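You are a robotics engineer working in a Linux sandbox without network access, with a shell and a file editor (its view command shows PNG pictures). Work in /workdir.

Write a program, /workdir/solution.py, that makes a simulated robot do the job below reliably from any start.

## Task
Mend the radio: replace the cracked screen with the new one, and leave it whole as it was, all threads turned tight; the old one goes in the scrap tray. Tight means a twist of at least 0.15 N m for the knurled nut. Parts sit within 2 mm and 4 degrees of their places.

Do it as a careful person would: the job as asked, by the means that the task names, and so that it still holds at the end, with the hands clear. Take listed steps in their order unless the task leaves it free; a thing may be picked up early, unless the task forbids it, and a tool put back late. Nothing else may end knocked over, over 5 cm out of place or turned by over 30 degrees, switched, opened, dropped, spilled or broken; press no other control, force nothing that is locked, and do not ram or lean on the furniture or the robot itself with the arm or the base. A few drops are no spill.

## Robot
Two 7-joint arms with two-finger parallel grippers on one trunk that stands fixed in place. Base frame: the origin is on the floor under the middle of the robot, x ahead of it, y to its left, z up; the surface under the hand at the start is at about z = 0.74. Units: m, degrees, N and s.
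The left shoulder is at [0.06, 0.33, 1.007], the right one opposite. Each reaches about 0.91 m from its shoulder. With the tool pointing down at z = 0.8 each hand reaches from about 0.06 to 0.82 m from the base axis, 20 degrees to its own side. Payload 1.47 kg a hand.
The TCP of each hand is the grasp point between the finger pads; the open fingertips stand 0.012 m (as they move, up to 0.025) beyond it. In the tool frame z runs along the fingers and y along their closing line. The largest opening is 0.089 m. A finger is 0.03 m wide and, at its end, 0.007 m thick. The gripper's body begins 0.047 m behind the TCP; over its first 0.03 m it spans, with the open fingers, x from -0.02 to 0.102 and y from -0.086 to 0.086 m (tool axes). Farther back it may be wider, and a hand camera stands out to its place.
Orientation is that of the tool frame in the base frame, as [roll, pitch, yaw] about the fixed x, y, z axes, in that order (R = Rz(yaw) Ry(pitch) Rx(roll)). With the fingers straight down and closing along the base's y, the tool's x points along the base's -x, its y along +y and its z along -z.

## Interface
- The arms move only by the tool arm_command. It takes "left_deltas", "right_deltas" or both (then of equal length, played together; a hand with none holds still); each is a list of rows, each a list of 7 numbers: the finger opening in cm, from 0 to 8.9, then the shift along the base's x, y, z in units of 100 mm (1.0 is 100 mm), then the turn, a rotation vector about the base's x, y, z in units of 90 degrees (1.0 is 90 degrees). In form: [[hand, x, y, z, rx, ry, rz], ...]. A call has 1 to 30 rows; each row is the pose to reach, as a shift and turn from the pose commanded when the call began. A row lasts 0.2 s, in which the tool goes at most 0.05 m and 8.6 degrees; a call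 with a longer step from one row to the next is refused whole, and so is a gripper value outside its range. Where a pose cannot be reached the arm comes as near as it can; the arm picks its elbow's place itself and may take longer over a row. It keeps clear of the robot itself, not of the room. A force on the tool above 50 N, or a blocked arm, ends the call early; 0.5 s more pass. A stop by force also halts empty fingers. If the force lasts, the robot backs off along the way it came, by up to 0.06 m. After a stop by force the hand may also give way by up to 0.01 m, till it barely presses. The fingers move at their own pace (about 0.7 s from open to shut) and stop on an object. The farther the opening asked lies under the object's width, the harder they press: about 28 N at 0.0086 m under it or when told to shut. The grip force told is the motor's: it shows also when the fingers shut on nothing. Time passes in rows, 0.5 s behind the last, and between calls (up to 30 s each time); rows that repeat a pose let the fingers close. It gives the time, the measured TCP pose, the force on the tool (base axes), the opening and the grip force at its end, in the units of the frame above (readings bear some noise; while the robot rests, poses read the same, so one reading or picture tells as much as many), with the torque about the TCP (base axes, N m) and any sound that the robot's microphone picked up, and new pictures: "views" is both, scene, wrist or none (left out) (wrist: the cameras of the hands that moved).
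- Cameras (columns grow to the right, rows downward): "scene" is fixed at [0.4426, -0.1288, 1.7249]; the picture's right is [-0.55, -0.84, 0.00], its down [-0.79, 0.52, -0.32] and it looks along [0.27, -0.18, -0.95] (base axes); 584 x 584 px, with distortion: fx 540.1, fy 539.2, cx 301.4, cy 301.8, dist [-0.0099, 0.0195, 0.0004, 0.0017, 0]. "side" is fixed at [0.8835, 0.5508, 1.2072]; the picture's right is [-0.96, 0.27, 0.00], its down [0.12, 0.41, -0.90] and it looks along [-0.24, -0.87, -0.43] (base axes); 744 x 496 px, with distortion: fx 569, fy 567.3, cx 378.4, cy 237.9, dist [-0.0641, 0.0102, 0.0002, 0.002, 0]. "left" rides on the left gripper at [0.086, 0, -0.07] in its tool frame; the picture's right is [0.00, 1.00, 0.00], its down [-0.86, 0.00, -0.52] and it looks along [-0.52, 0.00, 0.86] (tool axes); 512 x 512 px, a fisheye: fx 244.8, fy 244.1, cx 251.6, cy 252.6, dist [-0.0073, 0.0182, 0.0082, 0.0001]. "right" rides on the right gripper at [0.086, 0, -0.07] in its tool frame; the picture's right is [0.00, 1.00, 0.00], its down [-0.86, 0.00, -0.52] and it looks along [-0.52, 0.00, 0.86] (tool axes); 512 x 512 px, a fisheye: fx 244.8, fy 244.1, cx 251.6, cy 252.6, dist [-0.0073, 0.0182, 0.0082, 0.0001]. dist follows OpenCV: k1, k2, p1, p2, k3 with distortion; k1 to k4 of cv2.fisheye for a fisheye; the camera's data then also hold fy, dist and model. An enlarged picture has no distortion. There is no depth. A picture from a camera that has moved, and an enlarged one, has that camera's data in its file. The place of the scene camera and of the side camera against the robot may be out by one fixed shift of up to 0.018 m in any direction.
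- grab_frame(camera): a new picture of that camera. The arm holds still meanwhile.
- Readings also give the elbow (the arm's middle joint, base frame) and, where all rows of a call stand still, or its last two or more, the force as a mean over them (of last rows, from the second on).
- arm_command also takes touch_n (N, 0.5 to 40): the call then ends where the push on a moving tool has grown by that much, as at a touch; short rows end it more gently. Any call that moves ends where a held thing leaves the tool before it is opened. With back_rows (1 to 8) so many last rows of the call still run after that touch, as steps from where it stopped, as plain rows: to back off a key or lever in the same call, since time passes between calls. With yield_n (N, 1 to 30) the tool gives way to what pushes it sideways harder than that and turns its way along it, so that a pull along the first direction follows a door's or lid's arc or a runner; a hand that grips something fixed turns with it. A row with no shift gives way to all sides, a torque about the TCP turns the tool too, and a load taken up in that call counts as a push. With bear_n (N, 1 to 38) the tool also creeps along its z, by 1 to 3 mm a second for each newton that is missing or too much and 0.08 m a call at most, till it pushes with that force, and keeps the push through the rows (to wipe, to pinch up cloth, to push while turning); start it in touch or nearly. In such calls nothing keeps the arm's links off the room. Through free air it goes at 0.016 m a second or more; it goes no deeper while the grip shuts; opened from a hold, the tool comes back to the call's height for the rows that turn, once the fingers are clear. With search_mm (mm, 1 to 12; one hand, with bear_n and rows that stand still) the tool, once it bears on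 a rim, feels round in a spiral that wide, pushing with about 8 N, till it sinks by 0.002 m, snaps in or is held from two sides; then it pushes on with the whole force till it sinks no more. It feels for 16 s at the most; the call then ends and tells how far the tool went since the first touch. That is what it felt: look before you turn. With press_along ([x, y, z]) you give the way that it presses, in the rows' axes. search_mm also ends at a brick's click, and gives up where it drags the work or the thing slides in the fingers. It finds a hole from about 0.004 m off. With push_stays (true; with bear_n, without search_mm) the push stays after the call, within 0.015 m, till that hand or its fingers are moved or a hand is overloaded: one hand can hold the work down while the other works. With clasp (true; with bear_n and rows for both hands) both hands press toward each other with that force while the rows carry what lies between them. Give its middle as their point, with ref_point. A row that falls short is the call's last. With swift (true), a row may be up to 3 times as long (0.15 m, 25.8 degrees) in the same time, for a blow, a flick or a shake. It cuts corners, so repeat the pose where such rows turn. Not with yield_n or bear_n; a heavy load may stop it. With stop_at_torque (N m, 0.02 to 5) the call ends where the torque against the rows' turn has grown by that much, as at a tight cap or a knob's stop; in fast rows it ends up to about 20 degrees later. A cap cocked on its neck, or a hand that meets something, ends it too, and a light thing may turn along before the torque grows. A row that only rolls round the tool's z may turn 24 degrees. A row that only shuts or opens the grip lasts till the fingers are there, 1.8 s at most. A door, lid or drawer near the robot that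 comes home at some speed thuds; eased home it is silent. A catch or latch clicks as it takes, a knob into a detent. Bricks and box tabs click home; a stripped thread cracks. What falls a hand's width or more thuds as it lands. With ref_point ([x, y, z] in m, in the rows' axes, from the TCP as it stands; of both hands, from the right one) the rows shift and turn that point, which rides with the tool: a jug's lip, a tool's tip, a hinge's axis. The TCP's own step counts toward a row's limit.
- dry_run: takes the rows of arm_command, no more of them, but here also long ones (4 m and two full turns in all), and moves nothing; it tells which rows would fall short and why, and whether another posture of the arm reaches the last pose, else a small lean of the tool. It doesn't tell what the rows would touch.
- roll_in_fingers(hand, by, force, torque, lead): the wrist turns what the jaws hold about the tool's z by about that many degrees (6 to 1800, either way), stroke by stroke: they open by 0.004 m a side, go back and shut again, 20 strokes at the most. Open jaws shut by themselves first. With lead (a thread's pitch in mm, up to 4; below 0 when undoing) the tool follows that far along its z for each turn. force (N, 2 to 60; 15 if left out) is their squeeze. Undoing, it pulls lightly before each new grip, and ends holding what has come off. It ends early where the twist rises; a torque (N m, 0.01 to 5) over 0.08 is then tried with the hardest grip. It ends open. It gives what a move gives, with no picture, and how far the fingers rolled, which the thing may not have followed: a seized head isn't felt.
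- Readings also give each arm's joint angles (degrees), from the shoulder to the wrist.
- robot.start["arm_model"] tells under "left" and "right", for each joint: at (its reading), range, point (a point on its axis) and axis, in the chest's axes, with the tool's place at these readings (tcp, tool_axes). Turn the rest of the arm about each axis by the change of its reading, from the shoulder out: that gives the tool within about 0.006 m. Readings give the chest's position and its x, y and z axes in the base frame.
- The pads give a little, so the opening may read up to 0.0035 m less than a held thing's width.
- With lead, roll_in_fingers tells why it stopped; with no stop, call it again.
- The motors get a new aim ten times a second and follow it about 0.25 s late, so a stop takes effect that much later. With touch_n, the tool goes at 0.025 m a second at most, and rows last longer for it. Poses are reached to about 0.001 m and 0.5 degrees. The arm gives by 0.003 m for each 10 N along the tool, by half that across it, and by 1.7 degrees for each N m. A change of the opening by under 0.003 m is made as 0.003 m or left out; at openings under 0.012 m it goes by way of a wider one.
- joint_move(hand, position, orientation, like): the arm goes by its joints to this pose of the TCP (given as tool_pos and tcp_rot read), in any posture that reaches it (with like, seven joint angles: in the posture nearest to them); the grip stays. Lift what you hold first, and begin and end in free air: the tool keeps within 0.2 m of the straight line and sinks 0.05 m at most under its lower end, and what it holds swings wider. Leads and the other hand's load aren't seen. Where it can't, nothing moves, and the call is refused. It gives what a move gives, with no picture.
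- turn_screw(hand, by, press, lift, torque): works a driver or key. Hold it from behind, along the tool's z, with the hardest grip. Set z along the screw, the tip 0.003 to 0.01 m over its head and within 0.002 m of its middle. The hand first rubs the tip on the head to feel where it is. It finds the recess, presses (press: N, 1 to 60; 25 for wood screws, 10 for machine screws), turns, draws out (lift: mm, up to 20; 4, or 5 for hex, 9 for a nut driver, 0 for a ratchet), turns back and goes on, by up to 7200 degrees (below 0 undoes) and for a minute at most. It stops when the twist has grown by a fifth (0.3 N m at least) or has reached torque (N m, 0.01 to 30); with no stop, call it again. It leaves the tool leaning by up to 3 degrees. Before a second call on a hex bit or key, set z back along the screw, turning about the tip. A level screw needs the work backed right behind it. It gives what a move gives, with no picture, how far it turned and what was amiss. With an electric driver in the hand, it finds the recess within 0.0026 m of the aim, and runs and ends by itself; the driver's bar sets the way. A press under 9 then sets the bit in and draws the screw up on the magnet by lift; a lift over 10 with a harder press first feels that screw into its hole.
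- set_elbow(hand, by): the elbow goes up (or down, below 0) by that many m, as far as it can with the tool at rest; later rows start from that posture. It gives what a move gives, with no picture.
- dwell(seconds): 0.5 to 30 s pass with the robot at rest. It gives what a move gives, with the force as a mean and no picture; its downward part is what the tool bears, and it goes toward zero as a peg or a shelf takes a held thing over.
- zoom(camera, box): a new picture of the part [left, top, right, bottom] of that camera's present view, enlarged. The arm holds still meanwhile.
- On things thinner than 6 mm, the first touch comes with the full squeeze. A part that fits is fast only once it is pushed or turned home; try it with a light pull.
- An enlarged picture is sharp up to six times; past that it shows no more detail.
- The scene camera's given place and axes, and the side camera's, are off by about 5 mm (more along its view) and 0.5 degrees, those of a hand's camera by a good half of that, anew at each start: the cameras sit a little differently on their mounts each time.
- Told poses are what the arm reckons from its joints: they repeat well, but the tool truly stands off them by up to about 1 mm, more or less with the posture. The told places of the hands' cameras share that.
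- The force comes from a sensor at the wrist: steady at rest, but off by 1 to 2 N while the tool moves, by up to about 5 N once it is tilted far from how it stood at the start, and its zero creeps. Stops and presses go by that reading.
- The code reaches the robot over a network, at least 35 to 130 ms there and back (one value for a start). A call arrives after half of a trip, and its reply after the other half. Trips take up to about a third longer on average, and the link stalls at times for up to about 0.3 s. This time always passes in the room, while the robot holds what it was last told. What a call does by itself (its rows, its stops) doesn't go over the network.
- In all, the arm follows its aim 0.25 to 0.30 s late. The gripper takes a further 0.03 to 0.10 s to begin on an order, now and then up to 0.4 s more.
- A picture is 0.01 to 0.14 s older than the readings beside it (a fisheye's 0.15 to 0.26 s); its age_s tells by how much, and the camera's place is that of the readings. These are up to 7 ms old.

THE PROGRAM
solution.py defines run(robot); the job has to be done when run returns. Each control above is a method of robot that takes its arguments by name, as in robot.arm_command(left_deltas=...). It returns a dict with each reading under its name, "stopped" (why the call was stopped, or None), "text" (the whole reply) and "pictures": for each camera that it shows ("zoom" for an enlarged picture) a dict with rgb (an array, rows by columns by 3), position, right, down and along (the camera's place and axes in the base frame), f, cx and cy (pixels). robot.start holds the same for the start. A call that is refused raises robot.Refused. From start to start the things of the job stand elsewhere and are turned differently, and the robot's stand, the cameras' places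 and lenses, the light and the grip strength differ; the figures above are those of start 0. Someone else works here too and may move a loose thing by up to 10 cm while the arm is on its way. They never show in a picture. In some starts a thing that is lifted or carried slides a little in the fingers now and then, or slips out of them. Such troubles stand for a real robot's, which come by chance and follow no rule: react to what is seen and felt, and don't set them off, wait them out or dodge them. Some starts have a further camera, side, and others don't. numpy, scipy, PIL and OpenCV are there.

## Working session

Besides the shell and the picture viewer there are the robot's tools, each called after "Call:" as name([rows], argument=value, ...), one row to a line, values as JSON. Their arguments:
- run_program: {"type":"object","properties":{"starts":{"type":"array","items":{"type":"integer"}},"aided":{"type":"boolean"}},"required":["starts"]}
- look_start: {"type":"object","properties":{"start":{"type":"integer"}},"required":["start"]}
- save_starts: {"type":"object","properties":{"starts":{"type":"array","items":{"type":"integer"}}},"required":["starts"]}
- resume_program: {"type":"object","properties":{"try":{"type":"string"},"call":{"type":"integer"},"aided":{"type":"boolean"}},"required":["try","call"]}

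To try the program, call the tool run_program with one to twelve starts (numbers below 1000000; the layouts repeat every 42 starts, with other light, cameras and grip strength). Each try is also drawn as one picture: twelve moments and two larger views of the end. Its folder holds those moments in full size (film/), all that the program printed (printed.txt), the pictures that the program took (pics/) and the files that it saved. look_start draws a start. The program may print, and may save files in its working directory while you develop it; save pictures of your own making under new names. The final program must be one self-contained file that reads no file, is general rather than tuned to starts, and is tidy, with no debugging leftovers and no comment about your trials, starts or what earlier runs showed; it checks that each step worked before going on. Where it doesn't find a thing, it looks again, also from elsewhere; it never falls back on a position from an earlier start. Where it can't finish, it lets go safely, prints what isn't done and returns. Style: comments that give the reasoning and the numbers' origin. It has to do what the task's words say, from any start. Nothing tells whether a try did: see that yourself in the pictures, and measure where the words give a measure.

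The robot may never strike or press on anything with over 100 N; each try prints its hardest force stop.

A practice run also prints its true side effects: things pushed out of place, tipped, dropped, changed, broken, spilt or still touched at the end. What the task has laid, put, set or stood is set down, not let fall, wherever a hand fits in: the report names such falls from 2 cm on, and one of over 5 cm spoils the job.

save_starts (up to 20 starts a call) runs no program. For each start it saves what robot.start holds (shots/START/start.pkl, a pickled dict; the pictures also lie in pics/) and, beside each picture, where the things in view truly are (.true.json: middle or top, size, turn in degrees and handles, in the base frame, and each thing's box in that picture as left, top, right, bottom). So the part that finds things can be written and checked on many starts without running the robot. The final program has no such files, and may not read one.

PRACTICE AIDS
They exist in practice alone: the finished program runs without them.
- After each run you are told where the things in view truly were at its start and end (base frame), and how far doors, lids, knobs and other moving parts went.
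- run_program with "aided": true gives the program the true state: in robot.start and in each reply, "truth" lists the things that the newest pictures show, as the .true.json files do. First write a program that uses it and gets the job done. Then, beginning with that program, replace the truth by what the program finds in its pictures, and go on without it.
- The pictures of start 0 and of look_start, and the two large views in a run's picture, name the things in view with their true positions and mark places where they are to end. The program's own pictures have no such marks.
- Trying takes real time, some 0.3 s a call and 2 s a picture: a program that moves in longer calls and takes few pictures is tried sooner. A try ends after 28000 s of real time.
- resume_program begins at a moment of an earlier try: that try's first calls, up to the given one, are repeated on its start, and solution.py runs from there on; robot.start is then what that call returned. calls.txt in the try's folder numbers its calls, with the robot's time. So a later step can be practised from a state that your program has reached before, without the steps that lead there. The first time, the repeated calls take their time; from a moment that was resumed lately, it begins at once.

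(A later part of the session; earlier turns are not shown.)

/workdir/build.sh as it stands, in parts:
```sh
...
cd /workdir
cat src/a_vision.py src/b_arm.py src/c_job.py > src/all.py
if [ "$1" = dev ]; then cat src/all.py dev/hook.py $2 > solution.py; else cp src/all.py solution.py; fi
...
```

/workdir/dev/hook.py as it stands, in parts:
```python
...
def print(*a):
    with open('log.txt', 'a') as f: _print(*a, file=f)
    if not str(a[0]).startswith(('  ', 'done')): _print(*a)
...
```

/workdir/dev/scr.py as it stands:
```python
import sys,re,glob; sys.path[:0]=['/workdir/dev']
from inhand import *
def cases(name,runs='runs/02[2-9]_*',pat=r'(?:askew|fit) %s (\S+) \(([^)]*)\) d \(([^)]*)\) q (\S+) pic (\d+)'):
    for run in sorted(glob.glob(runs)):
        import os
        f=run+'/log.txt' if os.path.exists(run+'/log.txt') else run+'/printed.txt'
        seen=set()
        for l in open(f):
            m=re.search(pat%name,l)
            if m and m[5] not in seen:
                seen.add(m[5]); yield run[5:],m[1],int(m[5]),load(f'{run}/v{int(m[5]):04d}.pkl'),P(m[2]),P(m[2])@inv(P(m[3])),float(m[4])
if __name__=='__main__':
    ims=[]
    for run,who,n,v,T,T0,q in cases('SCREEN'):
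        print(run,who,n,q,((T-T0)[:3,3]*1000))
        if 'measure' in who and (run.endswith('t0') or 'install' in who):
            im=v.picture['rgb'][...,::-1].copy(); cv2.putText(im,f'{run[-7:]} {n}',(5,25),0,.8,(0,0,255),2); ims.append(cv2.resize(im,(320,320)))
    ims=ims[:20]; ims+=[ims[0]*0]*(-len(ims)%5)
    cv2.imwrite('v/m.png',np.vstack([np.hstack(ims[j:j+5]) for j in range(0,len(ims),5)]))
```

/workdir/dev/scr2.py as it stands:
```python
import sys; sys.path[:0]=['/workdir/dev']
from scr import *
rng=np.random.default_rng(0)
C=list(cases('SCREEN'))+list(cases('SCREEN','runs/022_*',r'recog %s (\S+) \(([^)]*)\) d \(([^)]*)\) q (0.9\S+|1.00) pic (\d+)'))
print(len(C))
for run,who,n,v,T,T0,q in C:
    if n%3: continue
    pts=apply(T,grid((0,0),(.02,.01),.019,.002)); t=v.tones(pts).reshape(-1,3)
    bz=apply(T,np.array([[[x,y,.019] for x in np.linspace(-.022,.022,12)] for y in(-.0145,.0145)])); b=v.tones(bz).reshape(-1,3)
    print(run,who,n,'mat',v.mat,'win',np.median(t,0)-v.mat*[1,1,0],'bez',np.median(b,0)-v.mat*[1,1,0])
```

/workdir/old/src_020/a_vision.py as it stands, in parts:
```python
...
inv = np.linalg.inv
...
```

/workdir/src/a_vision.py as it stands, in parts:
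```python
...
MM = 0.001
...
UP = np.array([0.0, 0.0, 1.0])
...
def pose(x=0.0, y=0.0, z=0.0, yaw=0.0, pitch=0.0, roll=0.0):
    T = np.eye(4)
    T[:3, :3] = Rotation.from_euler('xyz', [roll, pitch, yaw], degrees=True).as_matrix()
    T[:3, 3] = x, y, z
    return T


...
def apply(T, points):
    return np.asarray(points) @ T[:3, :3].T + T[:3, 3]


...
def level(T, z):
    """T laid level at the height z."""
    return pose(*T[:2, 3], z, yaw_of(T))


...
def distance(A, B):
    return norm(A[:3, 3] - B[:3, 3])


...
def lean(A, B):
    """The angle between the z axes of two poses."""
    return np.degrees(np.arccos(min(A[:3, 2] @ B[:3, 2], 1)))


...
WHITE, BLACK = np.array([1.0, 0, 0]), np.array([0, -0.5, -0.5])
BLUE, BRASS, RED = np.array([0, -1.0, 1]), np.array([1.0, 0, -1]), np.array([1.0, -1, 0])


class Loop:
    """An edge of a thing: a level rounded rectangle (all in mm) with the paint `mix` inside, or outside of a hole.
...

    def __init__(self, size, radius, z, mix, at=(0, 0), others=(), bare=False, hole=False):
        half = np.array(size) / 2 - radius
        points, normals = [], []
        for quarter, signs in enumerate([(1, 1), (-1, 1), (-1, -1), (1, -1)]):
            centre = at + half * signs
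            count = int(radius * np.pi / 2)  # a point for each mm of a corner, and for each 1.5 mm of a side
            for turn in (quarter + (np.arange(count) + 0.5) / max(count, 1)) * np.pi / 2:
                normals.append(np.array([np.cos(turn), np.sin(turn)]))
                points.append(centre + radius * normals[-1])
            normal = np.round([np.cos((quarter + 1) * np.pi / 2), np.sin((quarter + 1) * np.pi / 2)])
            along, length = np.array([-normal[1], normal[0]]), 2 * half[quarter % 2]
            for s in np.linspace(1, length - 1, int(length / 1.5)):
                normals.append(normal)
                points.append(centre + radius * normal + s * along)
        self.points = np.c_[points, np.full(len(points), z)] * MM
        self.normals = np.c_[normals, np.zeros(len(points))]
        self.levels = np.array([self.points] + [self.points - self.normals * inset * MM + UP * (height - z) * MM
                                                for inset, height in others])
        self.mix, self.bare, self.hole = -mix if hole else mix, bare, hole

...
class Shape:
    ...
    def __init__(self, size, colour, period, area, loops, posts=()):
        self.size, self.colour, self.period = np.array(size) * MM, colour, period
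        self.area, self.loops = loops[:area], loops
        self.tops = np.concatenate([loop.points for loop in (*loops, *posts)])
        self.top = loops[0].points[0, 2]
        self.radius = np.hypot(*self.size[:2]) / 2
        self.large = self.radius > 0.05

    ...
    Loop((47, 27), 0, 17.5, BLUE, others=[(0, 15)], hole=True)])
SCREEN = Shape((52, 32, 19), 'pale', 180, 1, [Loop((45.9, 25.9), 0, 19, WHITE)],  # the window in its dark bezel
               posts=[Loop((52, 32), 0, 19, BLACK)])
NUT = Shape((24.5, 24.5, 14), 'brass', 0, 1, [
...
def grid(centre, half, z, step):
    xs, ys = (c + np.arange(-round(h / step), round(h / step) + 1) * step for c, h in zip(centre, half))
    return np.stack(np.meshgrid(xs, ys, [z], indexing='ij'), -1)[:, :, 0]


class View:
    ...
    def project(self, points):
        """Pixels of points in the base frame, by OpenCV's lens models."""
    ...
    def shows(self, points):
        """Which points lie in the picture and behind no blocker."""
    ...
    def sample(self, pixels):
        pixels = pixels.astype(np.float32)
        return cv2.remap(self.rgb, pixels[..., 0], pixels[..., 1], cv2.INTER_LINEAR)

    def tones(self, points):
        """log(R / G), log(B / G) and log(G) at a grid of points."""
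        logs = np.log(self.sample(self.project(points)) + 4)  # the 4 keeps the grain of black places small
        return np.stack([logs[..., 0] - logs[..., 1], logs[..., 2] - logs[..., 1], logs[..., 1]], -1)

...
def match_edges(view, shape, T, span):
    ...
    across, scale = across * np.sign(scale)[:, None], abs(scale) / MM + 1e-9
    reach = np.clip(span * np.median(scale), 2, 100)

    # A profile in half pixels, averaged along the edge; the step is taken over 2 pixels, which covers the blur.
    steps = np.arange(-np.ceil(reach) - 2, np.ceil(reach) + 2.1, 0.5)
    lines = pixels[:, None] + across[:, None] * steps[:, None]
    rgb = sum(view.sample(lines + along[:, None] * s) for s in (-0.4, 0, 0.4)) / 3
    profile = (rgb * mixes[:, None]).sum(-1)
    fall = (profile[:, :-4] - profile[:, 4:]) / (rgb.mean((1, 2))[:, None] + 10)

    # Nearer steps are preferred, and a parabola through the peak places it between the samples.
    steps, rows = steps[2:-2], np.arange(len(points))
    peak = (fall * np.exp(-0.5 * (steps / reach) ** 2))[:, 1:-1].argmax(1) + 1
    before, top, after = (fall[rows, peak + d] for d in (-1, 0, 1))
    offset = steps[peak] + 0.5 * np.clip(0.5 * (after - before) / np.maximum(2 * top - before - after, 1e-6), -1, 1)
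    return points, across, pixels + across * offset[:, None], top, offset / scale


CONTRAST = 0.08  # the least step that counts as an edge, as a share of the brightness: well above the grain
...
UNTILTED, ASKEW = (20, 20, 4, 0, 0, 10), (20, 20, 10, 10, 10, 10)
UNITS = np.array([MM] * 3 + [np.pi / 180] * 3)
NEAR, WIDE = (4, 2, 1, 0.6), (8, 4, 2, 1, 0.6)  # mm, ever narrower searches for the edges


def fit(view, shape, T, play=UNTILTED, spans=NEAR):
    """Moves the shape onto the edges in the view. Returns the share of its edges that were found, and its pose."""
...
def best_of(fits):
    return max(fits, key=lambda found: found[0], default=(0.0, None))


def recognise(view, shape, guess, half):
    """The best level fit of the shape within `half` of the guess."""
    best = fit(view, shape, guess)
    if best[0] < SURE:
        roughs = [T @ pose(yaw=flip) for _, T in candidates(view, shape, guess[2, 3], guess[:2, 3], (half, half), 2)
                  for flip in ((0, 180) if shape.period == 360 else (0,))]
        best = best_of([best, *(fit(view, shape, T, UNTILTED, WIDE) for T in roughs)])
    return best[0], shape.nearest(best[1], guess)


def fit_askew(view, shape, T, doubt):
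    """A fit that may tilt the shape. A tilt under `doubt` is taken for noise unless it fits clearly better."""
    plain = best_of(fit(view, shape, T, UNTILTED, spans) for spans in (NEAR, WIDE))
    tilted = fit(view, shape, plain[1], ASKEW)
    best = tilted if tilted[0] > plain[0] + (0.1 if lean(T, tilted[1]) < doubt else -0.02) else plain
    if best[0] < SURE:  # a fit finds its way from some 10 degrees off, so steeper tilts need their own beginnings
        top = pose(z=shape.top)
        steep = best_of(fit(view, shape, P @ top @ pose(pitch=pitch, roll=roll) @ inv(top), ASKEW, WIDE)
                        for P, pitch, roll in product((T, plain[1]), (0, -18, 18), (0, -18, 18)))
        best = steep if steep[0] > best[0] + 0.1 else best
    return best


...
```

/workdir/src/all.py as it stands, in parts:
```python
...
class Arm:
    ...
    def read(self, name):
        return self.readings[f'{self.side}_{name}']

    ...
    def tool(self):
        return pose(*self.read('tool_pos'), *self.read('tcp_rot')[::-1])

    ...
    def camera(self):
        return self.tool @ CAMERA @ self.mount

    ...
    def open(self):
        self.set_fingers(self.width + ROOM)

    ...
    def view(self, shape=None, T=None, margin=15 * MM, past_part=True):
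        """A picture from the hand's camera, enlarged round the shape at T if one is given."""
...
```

```bash
cd /workdir && python - <<'EOF'
import re
s=open('src/a_vision.py').read()
s=s.replace('''    def __init__(self, size, radius, z, mix, at=(0, 0), others=(), bare=False, hole=False):''','''    def __init__(self, size, radius, z, mix, at=(0, 0), others=(), bare=False, hole=False):''')
open('dev/match_try.py','w').write('''
import sys; sys.path[:0]=['/workdir/dev']
from scr import *
import a_vision as A
CFG=dict(pen=0,glare=9,floor=.04)
def match_edges(view, shape, T, span):
    eye = apply(inv(T), view.camera[:3, 3])
    points, normals, mixes = [], [], []
    for loop in shape.loops:
        outline, keep = loop.outline(eye)
        keep &= view.shows(apply(T, outline))
        points.append(outline[keep]); normals.append(loop.normals[keep]); mixes.append(np.tile(loop.mix, (keep.sum(), 1)))
    points, normals, mixes = map(np.concatenate, (points, normals, mixes))
    if len(points) < 25:
        return np.zeros((0, 3)), np.zeros((0, 2)), np.zeros((0, 2)), np.zeros(0), np.zeros(0)
    pixels = view.project(apply(T, points))
    outward = view.project(apply(T, points + normals * MM)) - pixels
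    along = view.project(apply(T, points + np.cross(UP, normals) * MM)) - pixels
    across = along[:, ::-1] * [1, -1] / norm(along, axis=1, keepdims=True)
    scale = (across * outward).sum(1)
    across, scale = across * np.sign(scale)[:, None], abs(scale) / MM + 1e-9
    reach = np.clip(span * np.median(scale), 2, 100)
    steps = np.arange(-np.ceil(reach) - 2, np.ceil(reach) + 2.1, 0.5)
    def falls(pixels):
        lines = pixels[:, None] + across[:, None] * steps[:, None]
        rgb = sum(view.sample(lines + along[:, None] * s) for s in (-0.4, 0, 0.4)) / 3
        profile = (rgb * mixes[:, None]).sum(-1)
        return (profile[:, :-4] - profile[:, 4:]) / (rgb.mean((1, 2))[:, None] + 10), profile
    fall,profile=falls(pixels)
    if CFG['pen']:
        inner,_=falls(pixels-3*outward)
        inner=cv2.dilate(inner.astype(np.float32),np.ones((1,5),np.uint8))
        fall=fall-CFG['pen']*np.maximum(inner-CFG['floor'],0)
    if CFG['glare']<9:
        b=view.sample((pixels-1.5*outward)[None])[0,:,1]
        bright=profile.max(1)
        fall=fall*(bright<CFG['glare']*np.median(bright))[:,None]
    steps, rows = steps[2:-2], np.arange(len(points))
    peak = (fall * np.exp(-0.5 * (steps / reach) ** 2))[:, 1:-1].argmax(1) + 1
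    before, top, after = (fall[rows, peak + d] for d in (-1, 0, 1))
    offset = steps[peak] + 0.5 * np.clip(0.5 * (after - before) / np.maximum(2 * top - before - after, 1e-6), -1, 1)
    return points, across, pixels + across * offset[:, None], top, offset / scale
A.match_edges=match_edges
if __name__=='__main__':
    C=[c for c in cases('SCREEN') if 'measure' in c[1]]
    truth={}
    for run,who,n,v,T,T0,q in C:
        if run.endswith('start0') and n>280:
            T=fit(v,SCREEN,level(v.tool@(H if n<300 else H),0)@pose(z=(v.tool@H)[2,3]),UNTILTED,(1.5,1,.6))[1]
        if run.endswith('start0') and n==279: H=inv(v.tool)@T
        truth[run,n]=T
    for cfg in eval(sys.argv[1]):
        CFG.update(cfg); rng=np.random.default_rng(0); bad={0:[],1:[]}; qs={0:[],1:[]}
        for run,who,n,v,T,T0,q in C:
            g=int(run.endswith('start0') and n>280); T=truth[run,n]
            for k in range(3):
                d=pose(*(rng.normal(size=3)*[2,.3,2]*MM*(k>0)),0,rng.normal()*3*(k>1))
                q,F=fit_askew(v,SCREEN,T@d,np.degrees(.8*MM/SCREEN.radius)); qs[g].append(q)
                if distance(F,T)>.0007: bad[g].append((run[-2:],n,k,round(distance(F,T)*1e3,1),round(q,2)))
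        print(cfg,'clean',len(qs[0]),'q',np.percentile(qs[0],[0,10,50]),'bad',bad[0],'\\n   glare',len(qs[1]),np.percentile(qs[1],[0,10,50]),len(bad[1]),bad[1][:12],flush=True)
''')
EOF
python dev/match_try.py "[dict(pen=0),dict(pen=3),dict(pen=10),dict(pen=0,glare=1.3),dict(pen=5,glare=1.5),dict(pen=5,glare=1.8)]"
```

```text
{'pen': 0} clean 111 q [0.84 0.98 0.99] bad [('t0', 255, 2, np.float64(0.8), np.float64(0.98)), ('10', 246, 2, np.float64(0.7), np.float64(1.0)), ('22', 198, 2, np.float64(0.8), np.float64(0.84)), ('22', 257, 2, np.float64(1.9), np.float64(0.96))] 
   glare 51 [0.81 0.82 0.88] 38 [('t0', 283, 0, np.float64(10.1), np.float64(0.96)), ('t0', 283, 1, np.float64(9.3), np.float64(0.97)), ('t0', 283, 2, np.float64(1.3), np.float64(0.95)), ('t0', 289, 0, np.float64(12.4), np.float64(0.87)), ('t0', 289, 1, np.float64(12.4), np.float64(0.87)), ('t0', 289, 2, np.float64(12.6), np.float64(0.88)), ('t0', 306, 2, np.float64(2.1), np.float64(0.85)), ('t0', 310, 0, np.float64(2.2), np.float64(0.97)), ('t0', 310, 1, np.float64(2.2), np.float64(0.97)), ('t0', 310, 2, np.float64(2.2), np.float64(0.97)), ('t0', 316, 2, np.float64(1.0), np.float64(0.88)), ('t0', 333, 2, np.float64(1.4), np.float64(0.82))]
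{'pen': 3} clean 111 q [0.81 0.98 0.99] bad [('t0', 255, 2, np.float64(0.8), np.float64(0.98)), ('10', 206, 2, np.float64(6.4), np.float64(0.81)), ('10', 246, 2, np.float64(0.7), np.float64(1.0)), ('22', 198, 2, np.float64(0.8), np.float64(0.84))] 
   glare 51 [0.8  0.82 0.88] 38 [('t0', 283, 0, np.float64(10.2), np.float64(0.9)), ('t0', 283, 1, np.float64(11.1), np.float64(0.91)), ('t0', 283, 2, np.float64(1.3), np.float64(0.95)), ('t0', 289, 0, np.float64(12.4), np.float64(0.85)), ('t0', 289, 1, np.float64(12.4), np.float64(0.85)), ('t0', 289, 2, np.float64(12.5), np.float64(0.86)), ('t0', 306, 2, np.float64(2.1), np.float64(0.85)), ('t0', 310, 0, np.float64(2.2), np.float64(0.97)), ('t0', 310, 1, np.float64(2.2), np.float64(0.97)), ('t0', 310, 2, np.float64(2.2), np.float64(0.97)), ('t0', 316, 2, np.float64(1.0), np.float64(0.89)), ('t0', 333, 2, np.float64(1.4), np.float64(0.82))]
{'pen': 10} clean 111 q [0.81 0.98 0.99] bad [('t0', 255, 2, np.float64(0.7), np.float64(0.98)), ('10', 206, 2, np.float64(4.3), np.float64(0.81)), ('10', 246, 2, np.float64(0.7), np.float64(1.0)), ('22', 198, 2, np.float64(0.8), np.float64(0.83)), ('37', 216, 2, np.float64(1.4), np.float64(1.0))] 
   glare 51 [0.8  0.82 0.87] 38 [('t0', 283, 0, np.float64(9.9), np.float64(0.94)), ('t0', 283, 1, np.float64(11.1), np.float64(0.91)), ('t0', 283, 2, np.float64(1.3), np.float64(0.95)), ('t0', 289, 0, np.float64(12.4), np.float64(0.85)), ('t0', 289, 1, np.float64(12.4), np.float64(0.85)), ('t0', 289, 2, np.float64(12.5), np.float64(0.86)), ('t0', 306, 2, np.float64(2.1), np.float64(0.85)), ('t0', 310, 0, np.float64(2.2), np.float64(0.97)), ('t0', 310, 1, np.float64(2.2), np.float64(0.97)), ('t0', 310, 2, np.float64(2.2), np.float64(0.97)), ('t0', 316, 2, np.float64(1.0), np.float64(0.89)), ('t0',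 333, 2, np.float64(1.4), np.float64(0.82))]
{'pen': 0, 'glare': 1.3} clean 111 q [0.67 0.79 0.95] bad [('t0', 237, 0, np.float64(1.3), np.float64(0.67)), ('t0', 237, 1, np.float64(1.3), np.float64(0.67)), ('t0', 237, 2, np.float64(1.3), np.float64(0.67)), ('t0', 255, 2, np.float64(0.9), np.float64(0.94)), ('10', 246, 2, np.float64(0.8), np.float64(1.0)), ('11', 216, 2, np.float64(0.8), np.float64(0.76))] 
   glare 51 [0.66 0.67 0.67] 20 [('t0', 283, 0, np.float64(3.1), np.float64(0.68)), ('t0', 283, 1, np.float64(3.1), np.float64(0.68)), ('t0', 283, 2, np.float64(2.1), np.float64(0.68)), ('t0', 289, 0, np.float64(3.2), np.float64(0.68)), ('t0', 289, 1, np.float64(3.2), np.float64(0.68)), ('t0', 289, 2, np.float64(3.3), np.float64(0.68)), ('t0', 310, 2, np.float64(1.0), np.float64(0.69)), ('t0', 316, 0, np.float64(9.5), np.float64(0.68)), ('t0', 316, 1, np.float64(9.5), np.float64(0.68)), ('t0', 316, 2, np.float64(9.5), np.float64(0.68)), ('t0', 343, 0, np.float64(1.0), np.float64(0.67)), ('t0', 343, 1, np.float64(1.0), np.float64(0.67))]
{'pen': 5, 'glare': 1.5} clean 111 q [0.67 0.95 0.99] bad [('10', 206, 2, np.float64(11.7), np.float64(0.67)), ('10', 246, 2, np.float64(0.7), np.float64(1.0))] 
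   glare 51 [0.69 0.71 0.72] 20 [('t0', 283, 0, np.float64(3.1), np.float64(0.71)), ('t0', 283, 1, np.float64(3.1), np.float64(0.71)), ('t0', 283, 2, np.float64(2.0), np.float64(0.71)), ('t0', 289, 0, np.float64(3.2), np.float64(0.72)), ('t0', 289, 1, np.float64(3.2), np.float64(0.72)), ('t0', 289, 2, np.float64(3.2), np.float64(0.73)), ('t0', 310, 2, np.float64(1.1), np.float64(0.71)), ('t0', 316, 0, np.float64(9.5), np.float64(0.71)), ('t0', 316, 1, np.float64(9.5), np.float64(0.71)), ('t0', 316, 2, np.float64(9.5), np.float64(0.71)), ('t0', 343, 0, np.float64(1.0), np.float64(0.73)), ('t0', 343, 1, np.float64(1.0), np.float64(0.73))]
{'pen': 5, 'glare': 1.8} clean 111 q [0.76 0.98 0.99] bad [('t0', 255, 2, np.float64(0.7), np.float64(0.99)), ('10', 206, 2, np.float64(6.4), np.float64(0.8)), ('10', 246, 2, np.float64(0.7), np.float64(1.0))] 
   glare 51 [0.66 0.72 0.76] 27 [('t0', 283, 0, np.float64(3.1), np.float64(0.72)), ('t0', 283, 1, np.float64(10.8), np.float64(0.73)), ('t0', 283, 2, np.float64(2.0), np.float64(0.73)), ('t0', 289, 0, np.float64(3.2), np.float64(0.76)), ('t0', 289, 1, np.float64(3.2), np.float64(0.76)), ('t0', 289, 2, np.float64(3.3), np.float64(0.76)), ('t0', 306, 2, np.float64(2.1), np.float64(0.83)), ('t0', 310, 2, np.float64(1.1), np.float64(0.76)), ('t0', 316, 0, np.float64(1.2), np.float64(0.7)), ('t0', 316, 1, np.float64(1.2), np.float64(0.7)), ('t0', 316, 2, np.float64(9.5), np.float64(0.76)), ('t0', 337, 2, np.float64(1.5), np.float64(0.8))]
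```

```bash
cd /workdir && python - <<'EOF'
s=open('src/a_vision.py').read()
s=s.replace('''    fall = (profile[:, :-4] - profile[:, 4:]) / (rgb.mean((1, 2))[:, None] + 10)
''','''    fall = (profile[:, :-4] - profile[:, 4:]) / (rgb.mean((1, 2))[:, None] + 10)
    fall = np.where((mixes == EITHER).all(1)[:, None], abs(fall) * (span <= MM), fall)
''')
s=s.replace('''RED = np.array([0, -1.0, 1]), np.array([1.0, 0, -1]), np.array([1.0, -1, 0])
''','''RED = np.array([0, -1.0, 1]), np.array([1.0, 0, -1]), np.array([1.0, -1, 0])
EITHER = np.array([0, 1.0, 0])
''')
s=s.replace('''[Loop((45.9, 25.9), 0, 19, WHITE)],  # the window in its dark bezel
               posts=[Loop((52, 32), 0, 19, BLACK)])''','''[Loop((45.9, 25.9), 0, 19, WHITE), Loop((52, 32), 0, 19, EITHER)])''')
open('src/a_vision.py','w').write(s)
EOF
cat > dev/scr3.py <<'EOF'
import sys; sys.path[:0]=['/workdir/dev']
from scr import *
import a_vision as A
def draw(v,sh,T,txt,size=400):
    im=(255*np.clip(v.picture['rgb']/255*1.5,0,1)**.8).astype(np.uint8)[...,::-1].copy()
    pts,ac,fo,c,off=A.match_edges(v,sh,T,MM)
    for p,cc,o in zip(v.project(apply(T,pts)),c,off): cv2.circle(im,tuple(np.round(p*8).astype(int)),10,(0,255,0) if cc>CONTRAST and abs(o)<.6*MM else (0,0,255),-1,cv2.LINE_AA,3)
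    cv2.putText(im,txt,(5,25),0,.7,(0,255,255),2); return cv2.resize(im,(size,size),interpolation=cv2.INTER_AREA)
def mont(ims,c):
    ims=list(ims)+[ims[0]*0]*(-len(ims)%c); cv2.imwrite('/workdir/v/m.png',np.vstack([np.hstack(ims[j:j+c]) for j in range(0,len(ims),c)]))
if __name__=='__main__':
  ims=[]
  for run,who,n,v,T,T0,q in cases('SCREEN'):
    if run.endswith('start0') and n==279: H=inv(v.tool)@T
    g=run.endswith('start0') and n>280 and 'measure' in who
    if g: T0=v.tool@H
    q1,F=fit_askew(v,SCREEN,T0,np.degrees(.8*MM/SCREEN.radius)); q2,F2=max((fit(v,SCREEN,T0,UNTILTED,s) for s in (NEAR,WIDE)),key=lambda f:f[0])
    print(run,who,n,'old %.2f new %.2f plain %.2f'%(q,q1,q2),'d',((F-(T0 if g else T))[:3,3]@v.tool[:3,:3]*1e3),'lean %.1f'%lean(F,T0))
    if g and n in(283,289,306,310,316,337,360,364) or n in(219,276,267,232): ims.append(draw(v,SCREEN,F,f'{run[-3:]} {n} {q1:.2f}'))
  mont(ims[:12],4)
EOF
python dev/scr3.py
```

```text
022_start0 confirm<pick 232 old 1.00 new 0.98 plain 0.98 d [ 0.05 -0.04  0.08] lean 0.0
022_start0 measure_hold<pick 237 old 0.88 new 0.86 plain 0.86 d [ 1.37 -0.3   0.54] lean 0.0
022_start0 measure_hold<set_down 239 old 0.99 new 0.82 plain 0.74 d [ 0.05 -0.04 -0.05] lean 2.2
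022_start0 confirm<pick 250 old 0.99 new 0.91 plain 0.91 d [-0.16 -0.01  0.27] lean 0.0
022_start0 measure_hold<pick 255 old 0.99 new 0.85 plain 0.85 d [-0.06  0.01  0.02] lean 0.0
022_start0 measure_hold<set_down 259 old 0.98 new 0.84 plain 0.84 d [-0.05 -0.02  0.06] lean 0.0
022_start0 confirm<pick 274 old 1.00 new 1.00 plain 1.00 d [-0.23 -0.06  0.8 ] lean 0.0
022_start0 measure_hold<pick 279 old 1.00 new 0.98 plain 0.98 d [0.25 0.04 0.07] lean 0.0
022_start0 measure_hold<install 283 old 0.94 new 0.79 plain 0.79 d [ 4.97  1.09 -2.33] lean 0.0
022_start0 measure_hold<set_down 289 old 0.89 new 0.75 plain 0.75 d [ 4.7   0.9  -1.98] lean 0.0
022_start0 confirm<pick 301 old 1.00 new 1.00 plain 1.00 d [-0.15 -0.03  0.61] lean 0.0
022_start0 measure_hold<pick 306 old 0.89 new 0.70 plain 0.66 d [ 6.11  0.97 -5.78] lean 1.9
022_start0 measure_hold<install 310 old 0.93 new 0.79 plain 0.79 d [ 4.36  1.2  -0.79] lean 0.0
022_start0 measure_hold<set_down 316 old 0.87 new 0.73 plain 0.73 d [ 3.98  0.81 -0.26] lean 0.0
022_start0 confirm<pick 328 old 1.00 new 1.00 plain 1.00 d [-0.18  0.07  0.66] lean 0.0
022_start0 measure_hold<pick 333 old 0.87 new 0.88 plain 0.88 d [0.09 0.04 0.25] lean 0.0
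022_start0 measure_hold<install 337 old 0.89 new 0.85 plain 0.85 d [0.28 0.01 0.31] lean 0.0
022_start0 measure_hold<set_down 343 old 0.84 new 0.77 plain 0.77 d [0.16 0.   0.36] lean 0.0
022_start0 confirm<pick 355 old 1.00 new 1.00 plain 1.00 d [-0.18  0.    0.52] lean 0.0
022_start0 measure_hold<pick 360 old 0.82 new 0.91 plain 0.91 d [-0.22  0.07  0.61] lean 0.0
022_start0 measure_hold<install 364 old 0.88 new 0.77 plain 0.77 d [ 3.33  1.15 -4.01] lean 0.0
022_start0 measure_hold<set_down 371 old 0.79 new 0.91 plain 0.91 d [-0.24  0.07  0.58] lean 0.0
022_start0 confirm<pick 383 old 1.00 new 1.00 plain 1.00 d [-0.13  0.07  0.61] lean 0.0
022_start0 measure_hold<pick 388 old 0.86 new 0.80 plain 0.80 d [-0.44  0.   -0.2 ] lean 0.0
022_start0 measure_hold<install 392 old 0.90 new 0.72 plain 0.71 d [ 5.32  0.98 -6.48] lean 1.7
022_start0 measure_hold<set_down 398 old 0.84 new 0.67 plain 0.68 d [ 5.58  1.03 -6.71] lean 1.9
022_start0 confirm<pick 410 old 1.00 new 1.00 plain 1.00 d [-0.2   0.03  0.63] lean 0.0
022_start0 measure_hold<pick 415 old 0.87 new 0.90 plain 0.90 d [-0.07  0.05  0.6 ] lean 0.0
022_start0 measure_hold<install 419 old 0.89 new 0.74 plain 0.74 d [ 3.62  1.31 -4.18] lean 0.0
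022_start0 measure_hold<set_down 427 old 0.83 new 0.69 plain 0.67 d [ 6.22  0.99 -6.32] lean 1.6
022_start10 confirm<pick 199 old 1.00 new 1.00 plain 1.00 d [ 0.09  0.02 -0.2 ] lean 0.0
022_start10 measure_hold<pick 204 old 0.99 new 0.99 plain 0.99 d [-0.08 -0.05  0.24] lean 0.0
022_start10 measure_hold<set_down 206 old 0.99 new 0.90 plain 0.90 d [ 0.19 -0.02  0.19] lean 0.0
022_start10 confirm<pick 217 old 1.00 new 1.00 plain 1.00 d [-0.33  0.04  0.37] lean 0.0
022_start10 measure_hold<pick 222 old 1.00 new 1.00 plain 1.00 d [-0.08 -0.06  0.19] lean 0.0
022_start10 measure_hold<set_down 226 old 1.00 new 0.87 plain 0.87 d [-0.02 -0.02  0.06] lean 0.0
022_start10 confirm<pick 241 old 1.00 new 1.00 plain 1.00 d [-0.87 -0.56  1.34] lean 1.8
022_start10 measure_hold<pick 246 old 1.00 new 1.00 plain 1.00 d [-0.03 -0.03  0.15] lean 0.0
022_start10 measure_hold<install 250 old 1.00 new 0.99 plain 0.99 d [0.01 0.04 0.19] lean 0.0
022_start10 confirm<install 257 old 1.00 new 1.00 plain 1.00 d [ 0.12 -0.04 -0.11] lean 0.0
022_start11 confirm<pick 193 old 1.00 new 0.99 plain 0.99 d [-0.02  0.02  0.13] lean 0.0
022_start11 measure_hold<pick 198 old 0.99 new 0.96 plain 0.96 d [ 0.21 -0.01  0.01] lean 0.0
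022_start11 measure_hold<set_down 200 old 0.99 new 0.92 plain 0.92 d [0.12 0.02 0.01] lean 0.0
022_start11 confirm<pick 211 old 1.00 new 0.88 plain 0.88 d [-0.22 -0.03  0.63] lean 0.0
022_start11 measure_hold<pick 216 old 0.98 new 0.90 plain 0.90 d [0.09 0.06 0.04] lean 0.0
022_start11 measure_hold<set_down 220 old 0.99 new 0.95 plain 0.95 d [0.14 0.01 0.14] lean 0.0
022_start11 confirm<pick 235 old 1.00 new 1.00 plain 1.00 d [ 0.31 -0.08  0.55] lean 1.5
022_start11 sight<look 242 old 1.00 new 1.00 plain 1.00 d [-0.59  0.24  2.12] lean 0.0
022_start11 sight<look 244 old 1.00 new 1.00 plain 1.00 d [-0.37  0.14  1.82] lean 0.0
022_start11 confirm<pick 250 old 1.00 new 1.00 plain 1.00 d [-0.3  -0.14  0.49] lean 0.0
022_start11 measure_hold<pick 255 old 1.00 new 1.00 plain 1.00 d [ 0.09  0.02 -0.03] lean 0.0
022_start11 measure_hold<set_down 257 old 1.00 new 1.00 plain 0.90 d [0.36 0.26 0.16] lean 2.8
022_start11 confirm<pick 267 old 1.00 new 0.99 plain 0.99 d [-0.35 -0.07  1.12] lean 0.0
022_start11 measure_hold<pick 272 old 1.00 new 0.99 plain 0.99 d [ 0.07 -0.01  0.2 ] lean 0.0
022_start11 measure_hold<install 276 old 1.00 new 1.00 plain 1.00 d [ 0.22 -0.01  0.05] lean 0.0
022_start11 confirm<install 283 old 1.00 new 0.98 plain 0.98 d [-0.01 -0.02  0.06] lean 0.0
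022_start22 confirm<pick 193 old 0.99 new 0.99 plain 0.99 d [ 0.12 -0.04 -0.15] lean 0.0
022_start22 measure_hold<pick 198 old 0.98 new 0.97 plain 0.97 d [-0.01 -0.04  0.01] lean 0.0
022_start22 measure_hold<set_down 200 old 0.98 new 0.96 plain 0.96 d [ 0.11 -0.02  0.1 ] lean 0.0
022_start22 confirm<pick 211 old 0.99 new 1.00 plain 1.00 d [-0.25  0.    0.99] lean 0.0
022_start22 measure_hold<pick 216 old 0.99 new 0.98 plain 0.98 d [ 0.15 -0.05  0.16] lean 0.0
022_start22 measure_hold<set_down 220 old 0.98 new 0.98 plain 0.98 d [ 0.08 -0.02  0.07] lean 0.0
022_start22 confirm<pick 235 old 1.00 new 1.00 plain 1.00 d [-0.61 -0.03  1.  ] lean 0.0
022_start22 measure_hold<pick 240 old 1.00 new 1.00 plain 1.00 d [-0.1   0.03  0.05] lean 0.0
022_start22 measure_hold<set_down 242 old 1.00 new 0.92 plain 0.92 d [-0.09  0.    0.1 ] lean 0.0
022_start22 confirm<pick 252 old 1.00 new 1.00 plain 1.00 d [-0.42 -0.    1.33] lean 0.0
022_start22 measure_hold<pick 257 old 1.00 new 0.98 plain 0.98 d [ 0.08 -0.01  0.17] lean 0.0
022_start22 measure_hold<install 261 old 1.00 new 1.00 plain 1.00 d [ 0.16 -0.04  0.13] lean 0.0
022_start22 confirm<install 268 old 1.00 new 1.00 plain 1.00 d [ 0.09 -0.01  0.03] lean 0.0
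022_start37 confirm<pick 193 old 1.00 new 1.00 plain 1.00 d [ 0.15  0.   -0.09] lean 0.0
022_start37 measure_hold<pick 198 old 0.99 new 0.97 plain 0.97 d [ 0.13 -0.02  0.12] lean 0.0
022_start37 measure_hold<set_down 200 old 0.99 new 0.89 plain 0.89 d [ 0.13 -0.02  0.1 ] lean 0.0
022_start37 confirm<pick 211 old 1.00 new 0.99 plain 0.99 d [-0.5  -0.02  0.47] lean 0.0
022_start37 measure_hold<pick 216 old 0.99 new 1.00 plain 1.00 d [-0.46  0.01  0.51] lean 0.0
022_start37 measure_hold<set_down 220 old 0.99 new 0.99 plain 0.99 d [-0.02  0.01  0.09] lean 0.0
022_start37 confirm<pick 235 old 1.00 new 1.00 plain 1.00 d [-0.22 -0.06  0.86] lean 0.0
022_start37 measure_hold<pick 240 old 1.00 new 0.97 plain 0.97 d [ 0.19 -0.02  0.05] lean 0.0
022_start37 measure_hold<install 244 old 1.00 new 0.99 plain 0.99 d [0.27 0.03 0.02] lean 0.0
022_start37 confirm<install 251 old 1.00 new 1.00 plain 1.00 d [ 0.19  0.02 -0.24] lean 0.0
022_start5 confirm<pick 187 old 1.00 new 1.00 plain 1.00 d [ 0.07 -0.04 -0.12] lean 0.0
022_start5 measure_hold<pick 192 old 0.99 new 1.00 plain 1.00 d [0.16 0.02 0.09] lean 0.0
022_start5 measure_hold<set_down 196 old 0.99 new 0.97 plain 0.97 d [ 0.16 -0.04  0.21] lean 0.0
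022_start5 confirm<pick 210 old 1.00 new 0.93 plain 0.93 d [-0.04 -0.03  0.45] lean 0.0
022_start5 measure_hold<pick 215 old 1.00 new 0.92 plain 0.92 d [ 0.28  0.01 -0.02] lean 0.0
022_start5 measure_hold<install 219 old 1.00 new 1.00 plain 1.00 d [ 0.17 -0.03 -0.04] lean 0.0
022_start5 confirm<install 226 old 1.00 new 1.00 plain 1.00 d [ 0.12  0.03 -0.16] lean 0.0
```

View /workdir/v/m.png

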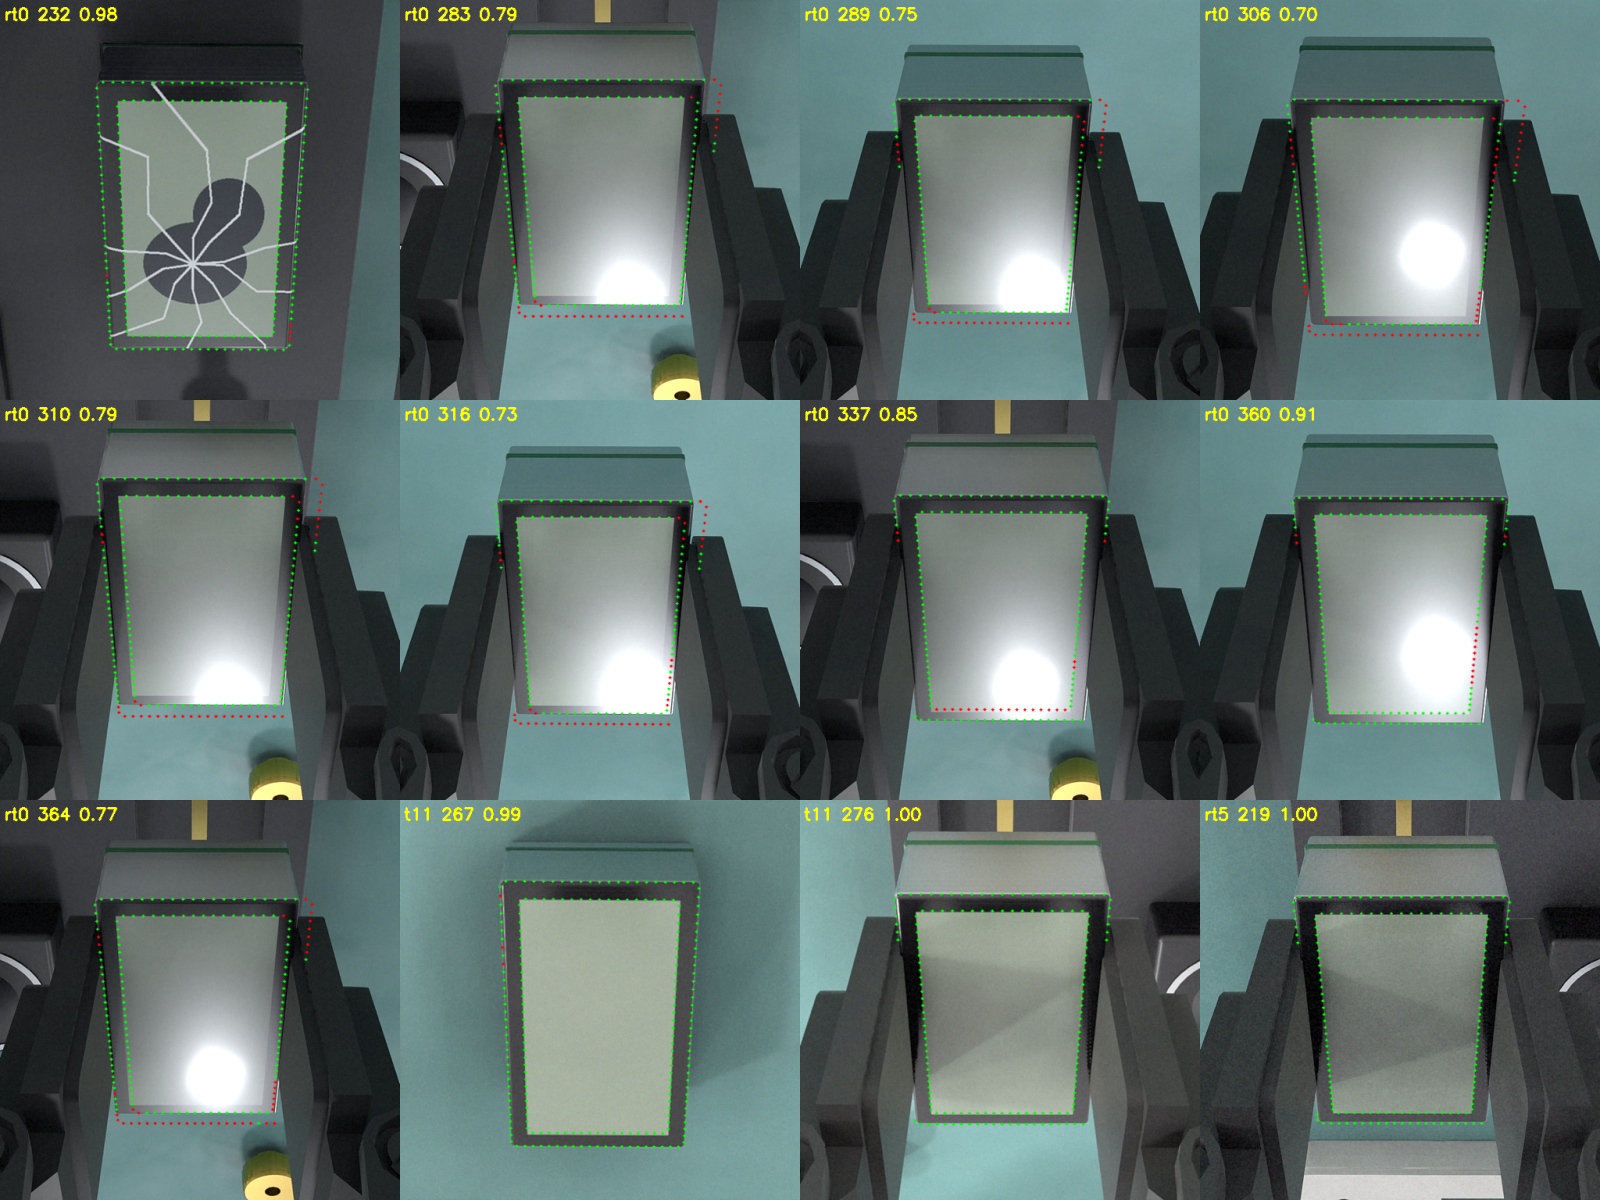

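```bash
cd /workdir && python - <<'EOF'
s=open('src/a_vision.py').read()
s=s.replace('''abs(fall) * (span <= MM), fall)''','''abs(fall) * (span < 2 * MM), fall)''')
s=s.replace('''NEAR, WIDE = (4, 2, 1, 0.6), (8, 4, 2, 1, 0.6)  # mm, ever narrower searches for the edges
''','''FINE, NEAR, WIDE = (1.5, 1, 0.6), (4, 2, 1, 0.6), (8, 4, 2, 1, 0.6)  # mm, ever narrower searches for the edges
''')
s=s.replace('''def recognise(view, shape, guess, half):
    """The best level fit of the shape within `half` of the guess."""
    best = fit(view, shape, guess)
''','''def refit(view, shape, T):
    """The best fit near T. A wide search alone may be drawn to a stronger edge nearby."""
    return best_of(fit(view, shape, T, UNTILTED, spans) for spans in (FINE, NEAR, WIDE))


def recognise(view, shape, guess, half):
    """The best level fit of the shape within `half` of the guess."""
    best = refit(view, shape, guess)
''')
s=s.replace('''    plain = best_of(fit(view, shape, T, UNTILTED, spans) for spans in (NEAR, WIDE))
''','''    plain = refit(view, shape, T)
''')
open('src/a_vision.py','w').write(s)
EOF
python dev/scr3.py | grep -E "start0"; cat > dev/crack2.py <<'EOF'
import sys; sys.path[:0]=['/workdir/dev']
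from scr import *
C=list(cases('SCREEN'))+list(cases('SCREEN','runs/022_*',r'recog %s (\S+) \(([^)]*)\) d \(([^)]*)\) q (0.9\S+|1.00) pic (\d+)'))
out=[]
for run,who,n,v,T,T0,q in C:
    t=v.tones(apply(T,grid((0,0),(.02,.01),.019,.001))).reshape(-1,3)
    o=t[t[:,2].argsort()]; out.append((round(float(np.median(o[len(o)//2:,1])-np.median(o[:len(o)//6,1]))*-1,2),round(float(np.median(o[:len(o)//6,1])-v.mat[1]),2),run[-2:],n))
print(sorted(out))
EOF
python dev/crack2.py
```

```text
022_start0 confirm<pick 232 old 1.00 new 0.98 plain 0.98 d [ 0.01 -0.04  0.16] lean 0.0
022_start0 measure_hold<pick 237 old 0.88 new 0.86 plain 0.86 d [ 1.33 -0.31  0.6 ] lean 0.0
022_start0 measure_hold<set_down 239 old 0.99 new 0.82 plain 0.74 d [ 0.04 -0.04 -0.05] lean 2.2
022_start0 confirm<pick 250 old 0.99 new 0.93 plain 0.91 d [-1.18 -0.02  2.22] lean 0.0
022_start0 measure_hold<pick 255 old 0.99 new 0.85 plain 0.85 d [-0.06  0.02  0.02] lean 0.0
022_start0 measure_hold<set_down 259 old 0.98 new 0.84 plain 0.84 d [-0.05 -0.02  0.06] lean 0.0
022_start0 confirm<pick 274 old 1.00 new 1.00 plain 1.00 d [-0.24 -0.06  0.83] lean 0.0
022_start0 measure_hold<pick 279 old 1.00 new 0.98 plain 0.98 d [0.25 0.04 0.1 ] lean 0.0
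022_start0 measure_hold<install 283 old 0.94 new 0.79 plain 0.79 d [ 4.97  1.09 -2.33] lean 0.0
022_start0 measure_hold<set_down 289 old 0.89 new 0.75 plain 0.75 d [ 4.7   0.9  -1.98] lean 0.0
022_start0 confirm<pick 301 old 1.00 new 1.00 plain 1.00 d [-0.15 -0.03  0.61] lean 0.0
022_start0 measure_hold<pick 306 old 0.89 new 0.83 plain 0.66 d [0.   0.04 0.97] lean 0.0
022_start0 measure_hold<install 310 old 0.93 new 0.79 plain 0.79 d [ 4.36  1.2  -0.79] lean 0.0
022_start0 measure_hold<set_down 316 old 0.87 new 0.73 plain 0.73 d [ 3.98  0.81 -0.26] lean 0.0
022_start0 confirm<pick 328 old 1.00 new 1.00 plain 1.00 d [-0.17  0.07  0.66] lean 0.0
022_start0 measure_hold<pick 333 old 0.87 new 0.88 plain 0.88 d [0.09 0.04 0.25] lean 0.0
022_start0 measure_hold<install 337 old 0.89 new 0.85 plain 0.85 d [0.29 0.01 0.32] lean 0.0
022_start0 measure_hold<set_down 343 old 0.84 new 0.77 plain 0.77 d [0.16 0.   0.36] lean 0.0
022_start0 confirm<pick 355 old 1.00 new 1.00 plain 1.00 d [-0.19  0.01  0.56] lean 0.0
022_start0 measure_hold<pick 360 old 0.82 new 0.92 plain 0.91 d [-0.05  0.07  0.57] lean 0.0
022_start0 measure_hold<install 364 old 0.88 new 0.86 plain 0.77 d [-0.08  0.05  0.75] lean 0.0
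022_start0 measure_hold<set_down 371 old 0.79 new 0.91 plain 0.91 d [-0.24  0.07  0.58] lean 0.0
022_start0 confirm<pick 383 old 1.00 new 1.00 plain 1.00 d [-0.13  0.07  0.62] lean 0.0
022_start0 measure_hold<pick 388 old 0.86 new 0.81 plain 0.80 d [-0.44  0.   -0.19] lean 0.0
022_start0 measure_hold<install 392 old 0.90 new 0.87 plain 0.71 d [-0.51 -0.01 -0.06] lean 0.0
022_start0 measure_hold<set_down 398 old 0.84 new 0.77 plain 0.68 d [-0.45  0.02 -0.22] lean 0.0
022_start0 confirm<pick 410 old 1.00 new 1.00 plain 1.00 d [-0.2   0.03  0.63] lean 0.0
022_start0 measure_hold<pick 415 old 0.87 new 0.90 plain 0.90 d [-0.07  0.05  0.6 ] lean 0.0
022_start0 measure_hold<install 419 old 0.89 new 0.85 plain 0.74 d [0.11 0.02 0.74] lean 0.0
022_start0 measure_hold<set_down 427 old 0.83 new 0.77 plain 0.67 d [0.12 0.01 0.69] lean 0.0
[(-0.07, -0.06, 't0', 283), (-0.07, -0.06, 't0', 289), (-0.07, -0.06, 't0', 364), (-0.06, -0.06, 't0', 310), (-0.06, -0.06, 't0', 316), (-0.06, -0.05, 't0', 333), (-0.06, -0.05, 't0', 337), (-0.06, -0.05, 't0', 343), (-0.06, -0.05, 't0', 392), (-0.06, -0.05, 't0', 419), (-0.06, -0.05, 't0', 427), (-0.06, -0.04, 't0', 237), (-0.05, -0.05, 't0', 415), (-0.05, -0.04, 't0', 306), (-0.05, -0.04, 't0', 360), (-0.05, -0.04, 't0', 371), (-0.05, -0.04, 't0', 388), (-0.05, -0.04, 't0', 398), (-0.02, -0.11, '11', 257), (-0.01, -0.12, '11', 235), (-0.01, -0.12, '11', 242), (-0.01, -0.12, '11', 242), (-0.01, -0.12, '11', 250), (-0.01, -0.12, '22', 233), (-0.01, -0.12, 't0', 299), (-0.01, -0.12, 't0', 326), (-0.01, -0.12, 't0', 353), (-0.01, -0.12, 't0', 381), (-0.01, -0.12, 't0', 408), (-0.01, -0.11, '10', 239), (-0.01, -0.11, '11', 265), (-0.01, -0.11, '11', 283), (-0.01, -0.11, 't0', 301), (-0.01, -0.11, 't0', 355), (-0.01, -0.11, 't0', 383), (-0.01, -0.11, 't0',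 410), (-0.01, -0.11, 't5', 226), (-0.01, -0.1, '22', 250), (-0.01, -0.1, 't0', 328), (-0.0, -0.12, '22', 37), (-0.0, -0.12, 't0', 35), (-0.0, -0.12, 't0', 272), (-0.0, -0.11, '10', 33), (-0.0, -0.11, '10', 35), (-0.0, -0.11, '10', 257), (-0.0, -0.11, '11', 37), (-0.0, -0.11, '11', 233), (0.0, -0.11, '11', 244), (0.0, -0.11, '11', 244), (0.0, -0.11, '11', 248), (-0.0, -0.11, '11', 255), (0.0, -0.11, '22', 235), (-0.0, -0.11, '22', 268), (0.0, -0.11, '37', 251), (0.0, -0.11, 't0', 33), (-0.0, -0.11, 't0', 274), (-0.0, -0.11, 't5', 208), (0.0, -0.1, '10', 241), (0.0, -0.1, '11', 35), (-0.0, -0.1, '11', 267), (0.0, -0.1, '22', 35), (-0.0, -0.1, '37', 35), (0.0, -0.1, '37', 37), (0.0, -0.1, '37', 233), (-0.0, -0.1, '37', 235), (0.0, -0.09, '22', 252), (-0.0, -0.07, 't5', 215), (0.0, -0.06, '22', 257), (0.01, -0.1, 't5', 29), (0.01, -0.1, 't5', 31), (0.01, -0.1, 't5', 210), (0.01, -0.09, '22', 240), (0.01, -0.07, '37', 240), (0.02, -0.08, '22', 242), (0.02, -0.08, 't0', 279), (0.02, -0.07, '10', 246), (0.02, -0.07, '10', 250), (0.02, -0.06, '11', 276), (0.03, -0.06, '11', 272), (0.04, -0.06, '37', 244), (0.04, -0.05, '22', 261), (0.04, -0.04, 't5', 219), (0.13, 0.05, '22', 220), (0.13, 0.06, '11', 198), (0.14, 0.06, '22', 216), (0.14, 0.07, '11', 200), (0.14, 0.07, '11', 216), (0.14, 0.07, '11', 220), (0.14, 0.08, '22', 198), (0.15, 0.06, '10', 206), (0.15, 0.06, '22', 200), (0.15, 0.07, 't0', 239), (0.15, 0.08, 't5', 192), (0.15, 0.08, 't5', 196), (0.16, 0.07, '10', 204), (0.17, 0.09, '37', 200), (0.18, 0.09, '37', 198), (0.19, 0.1, 't0', 232), (0.23, 0.13, '10', 199), (0.23, 0.13, '11', 193), (0.23, 0.13, '11', 211), (0.23, 0.13, '22', 211), (0.24, 0.14, '11', 561), (0.25, 0.14, '11', 229), (0.25, 0.14, '22', 193), (0.25, 0.15, '37', 229), (0.25, 0.15, '37', 475), (0.25, 0.15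, 't5', 187), (0.26, 0.15, '22', 229), (0.26, 0.15, '37', 193), (0.26, 0.16, '22', 469), (0.28, 0.18, 't0', 259), (0.28, 0.19, '37', 216), (0.28, 0.19, '37', 220), (0.29, 0.18, 't0', 268), (0.3, 0.19, 't0', 255), (0.3, 0.21, '10', 226), (0.31, 0.21, '11', 208), (0.31, 0.21, '22', 208), (0.32, 0.21, '10', 460), (0.32, 0.22, '10', 214), (0.32, 0.22, 't0', 250), (0.32, 0.23, '10', 222), (0.33, 0.22, 't5', 204), (0.33, 0.22, 't5', 430), (0.35, 0.24, '10', 235), (0.35, 0.24, 't0', 247), (0.35, 0.25, '37', 208), (0.37, 0.26, '37', 211), (0.37, 0.27, '10', 217)]
```

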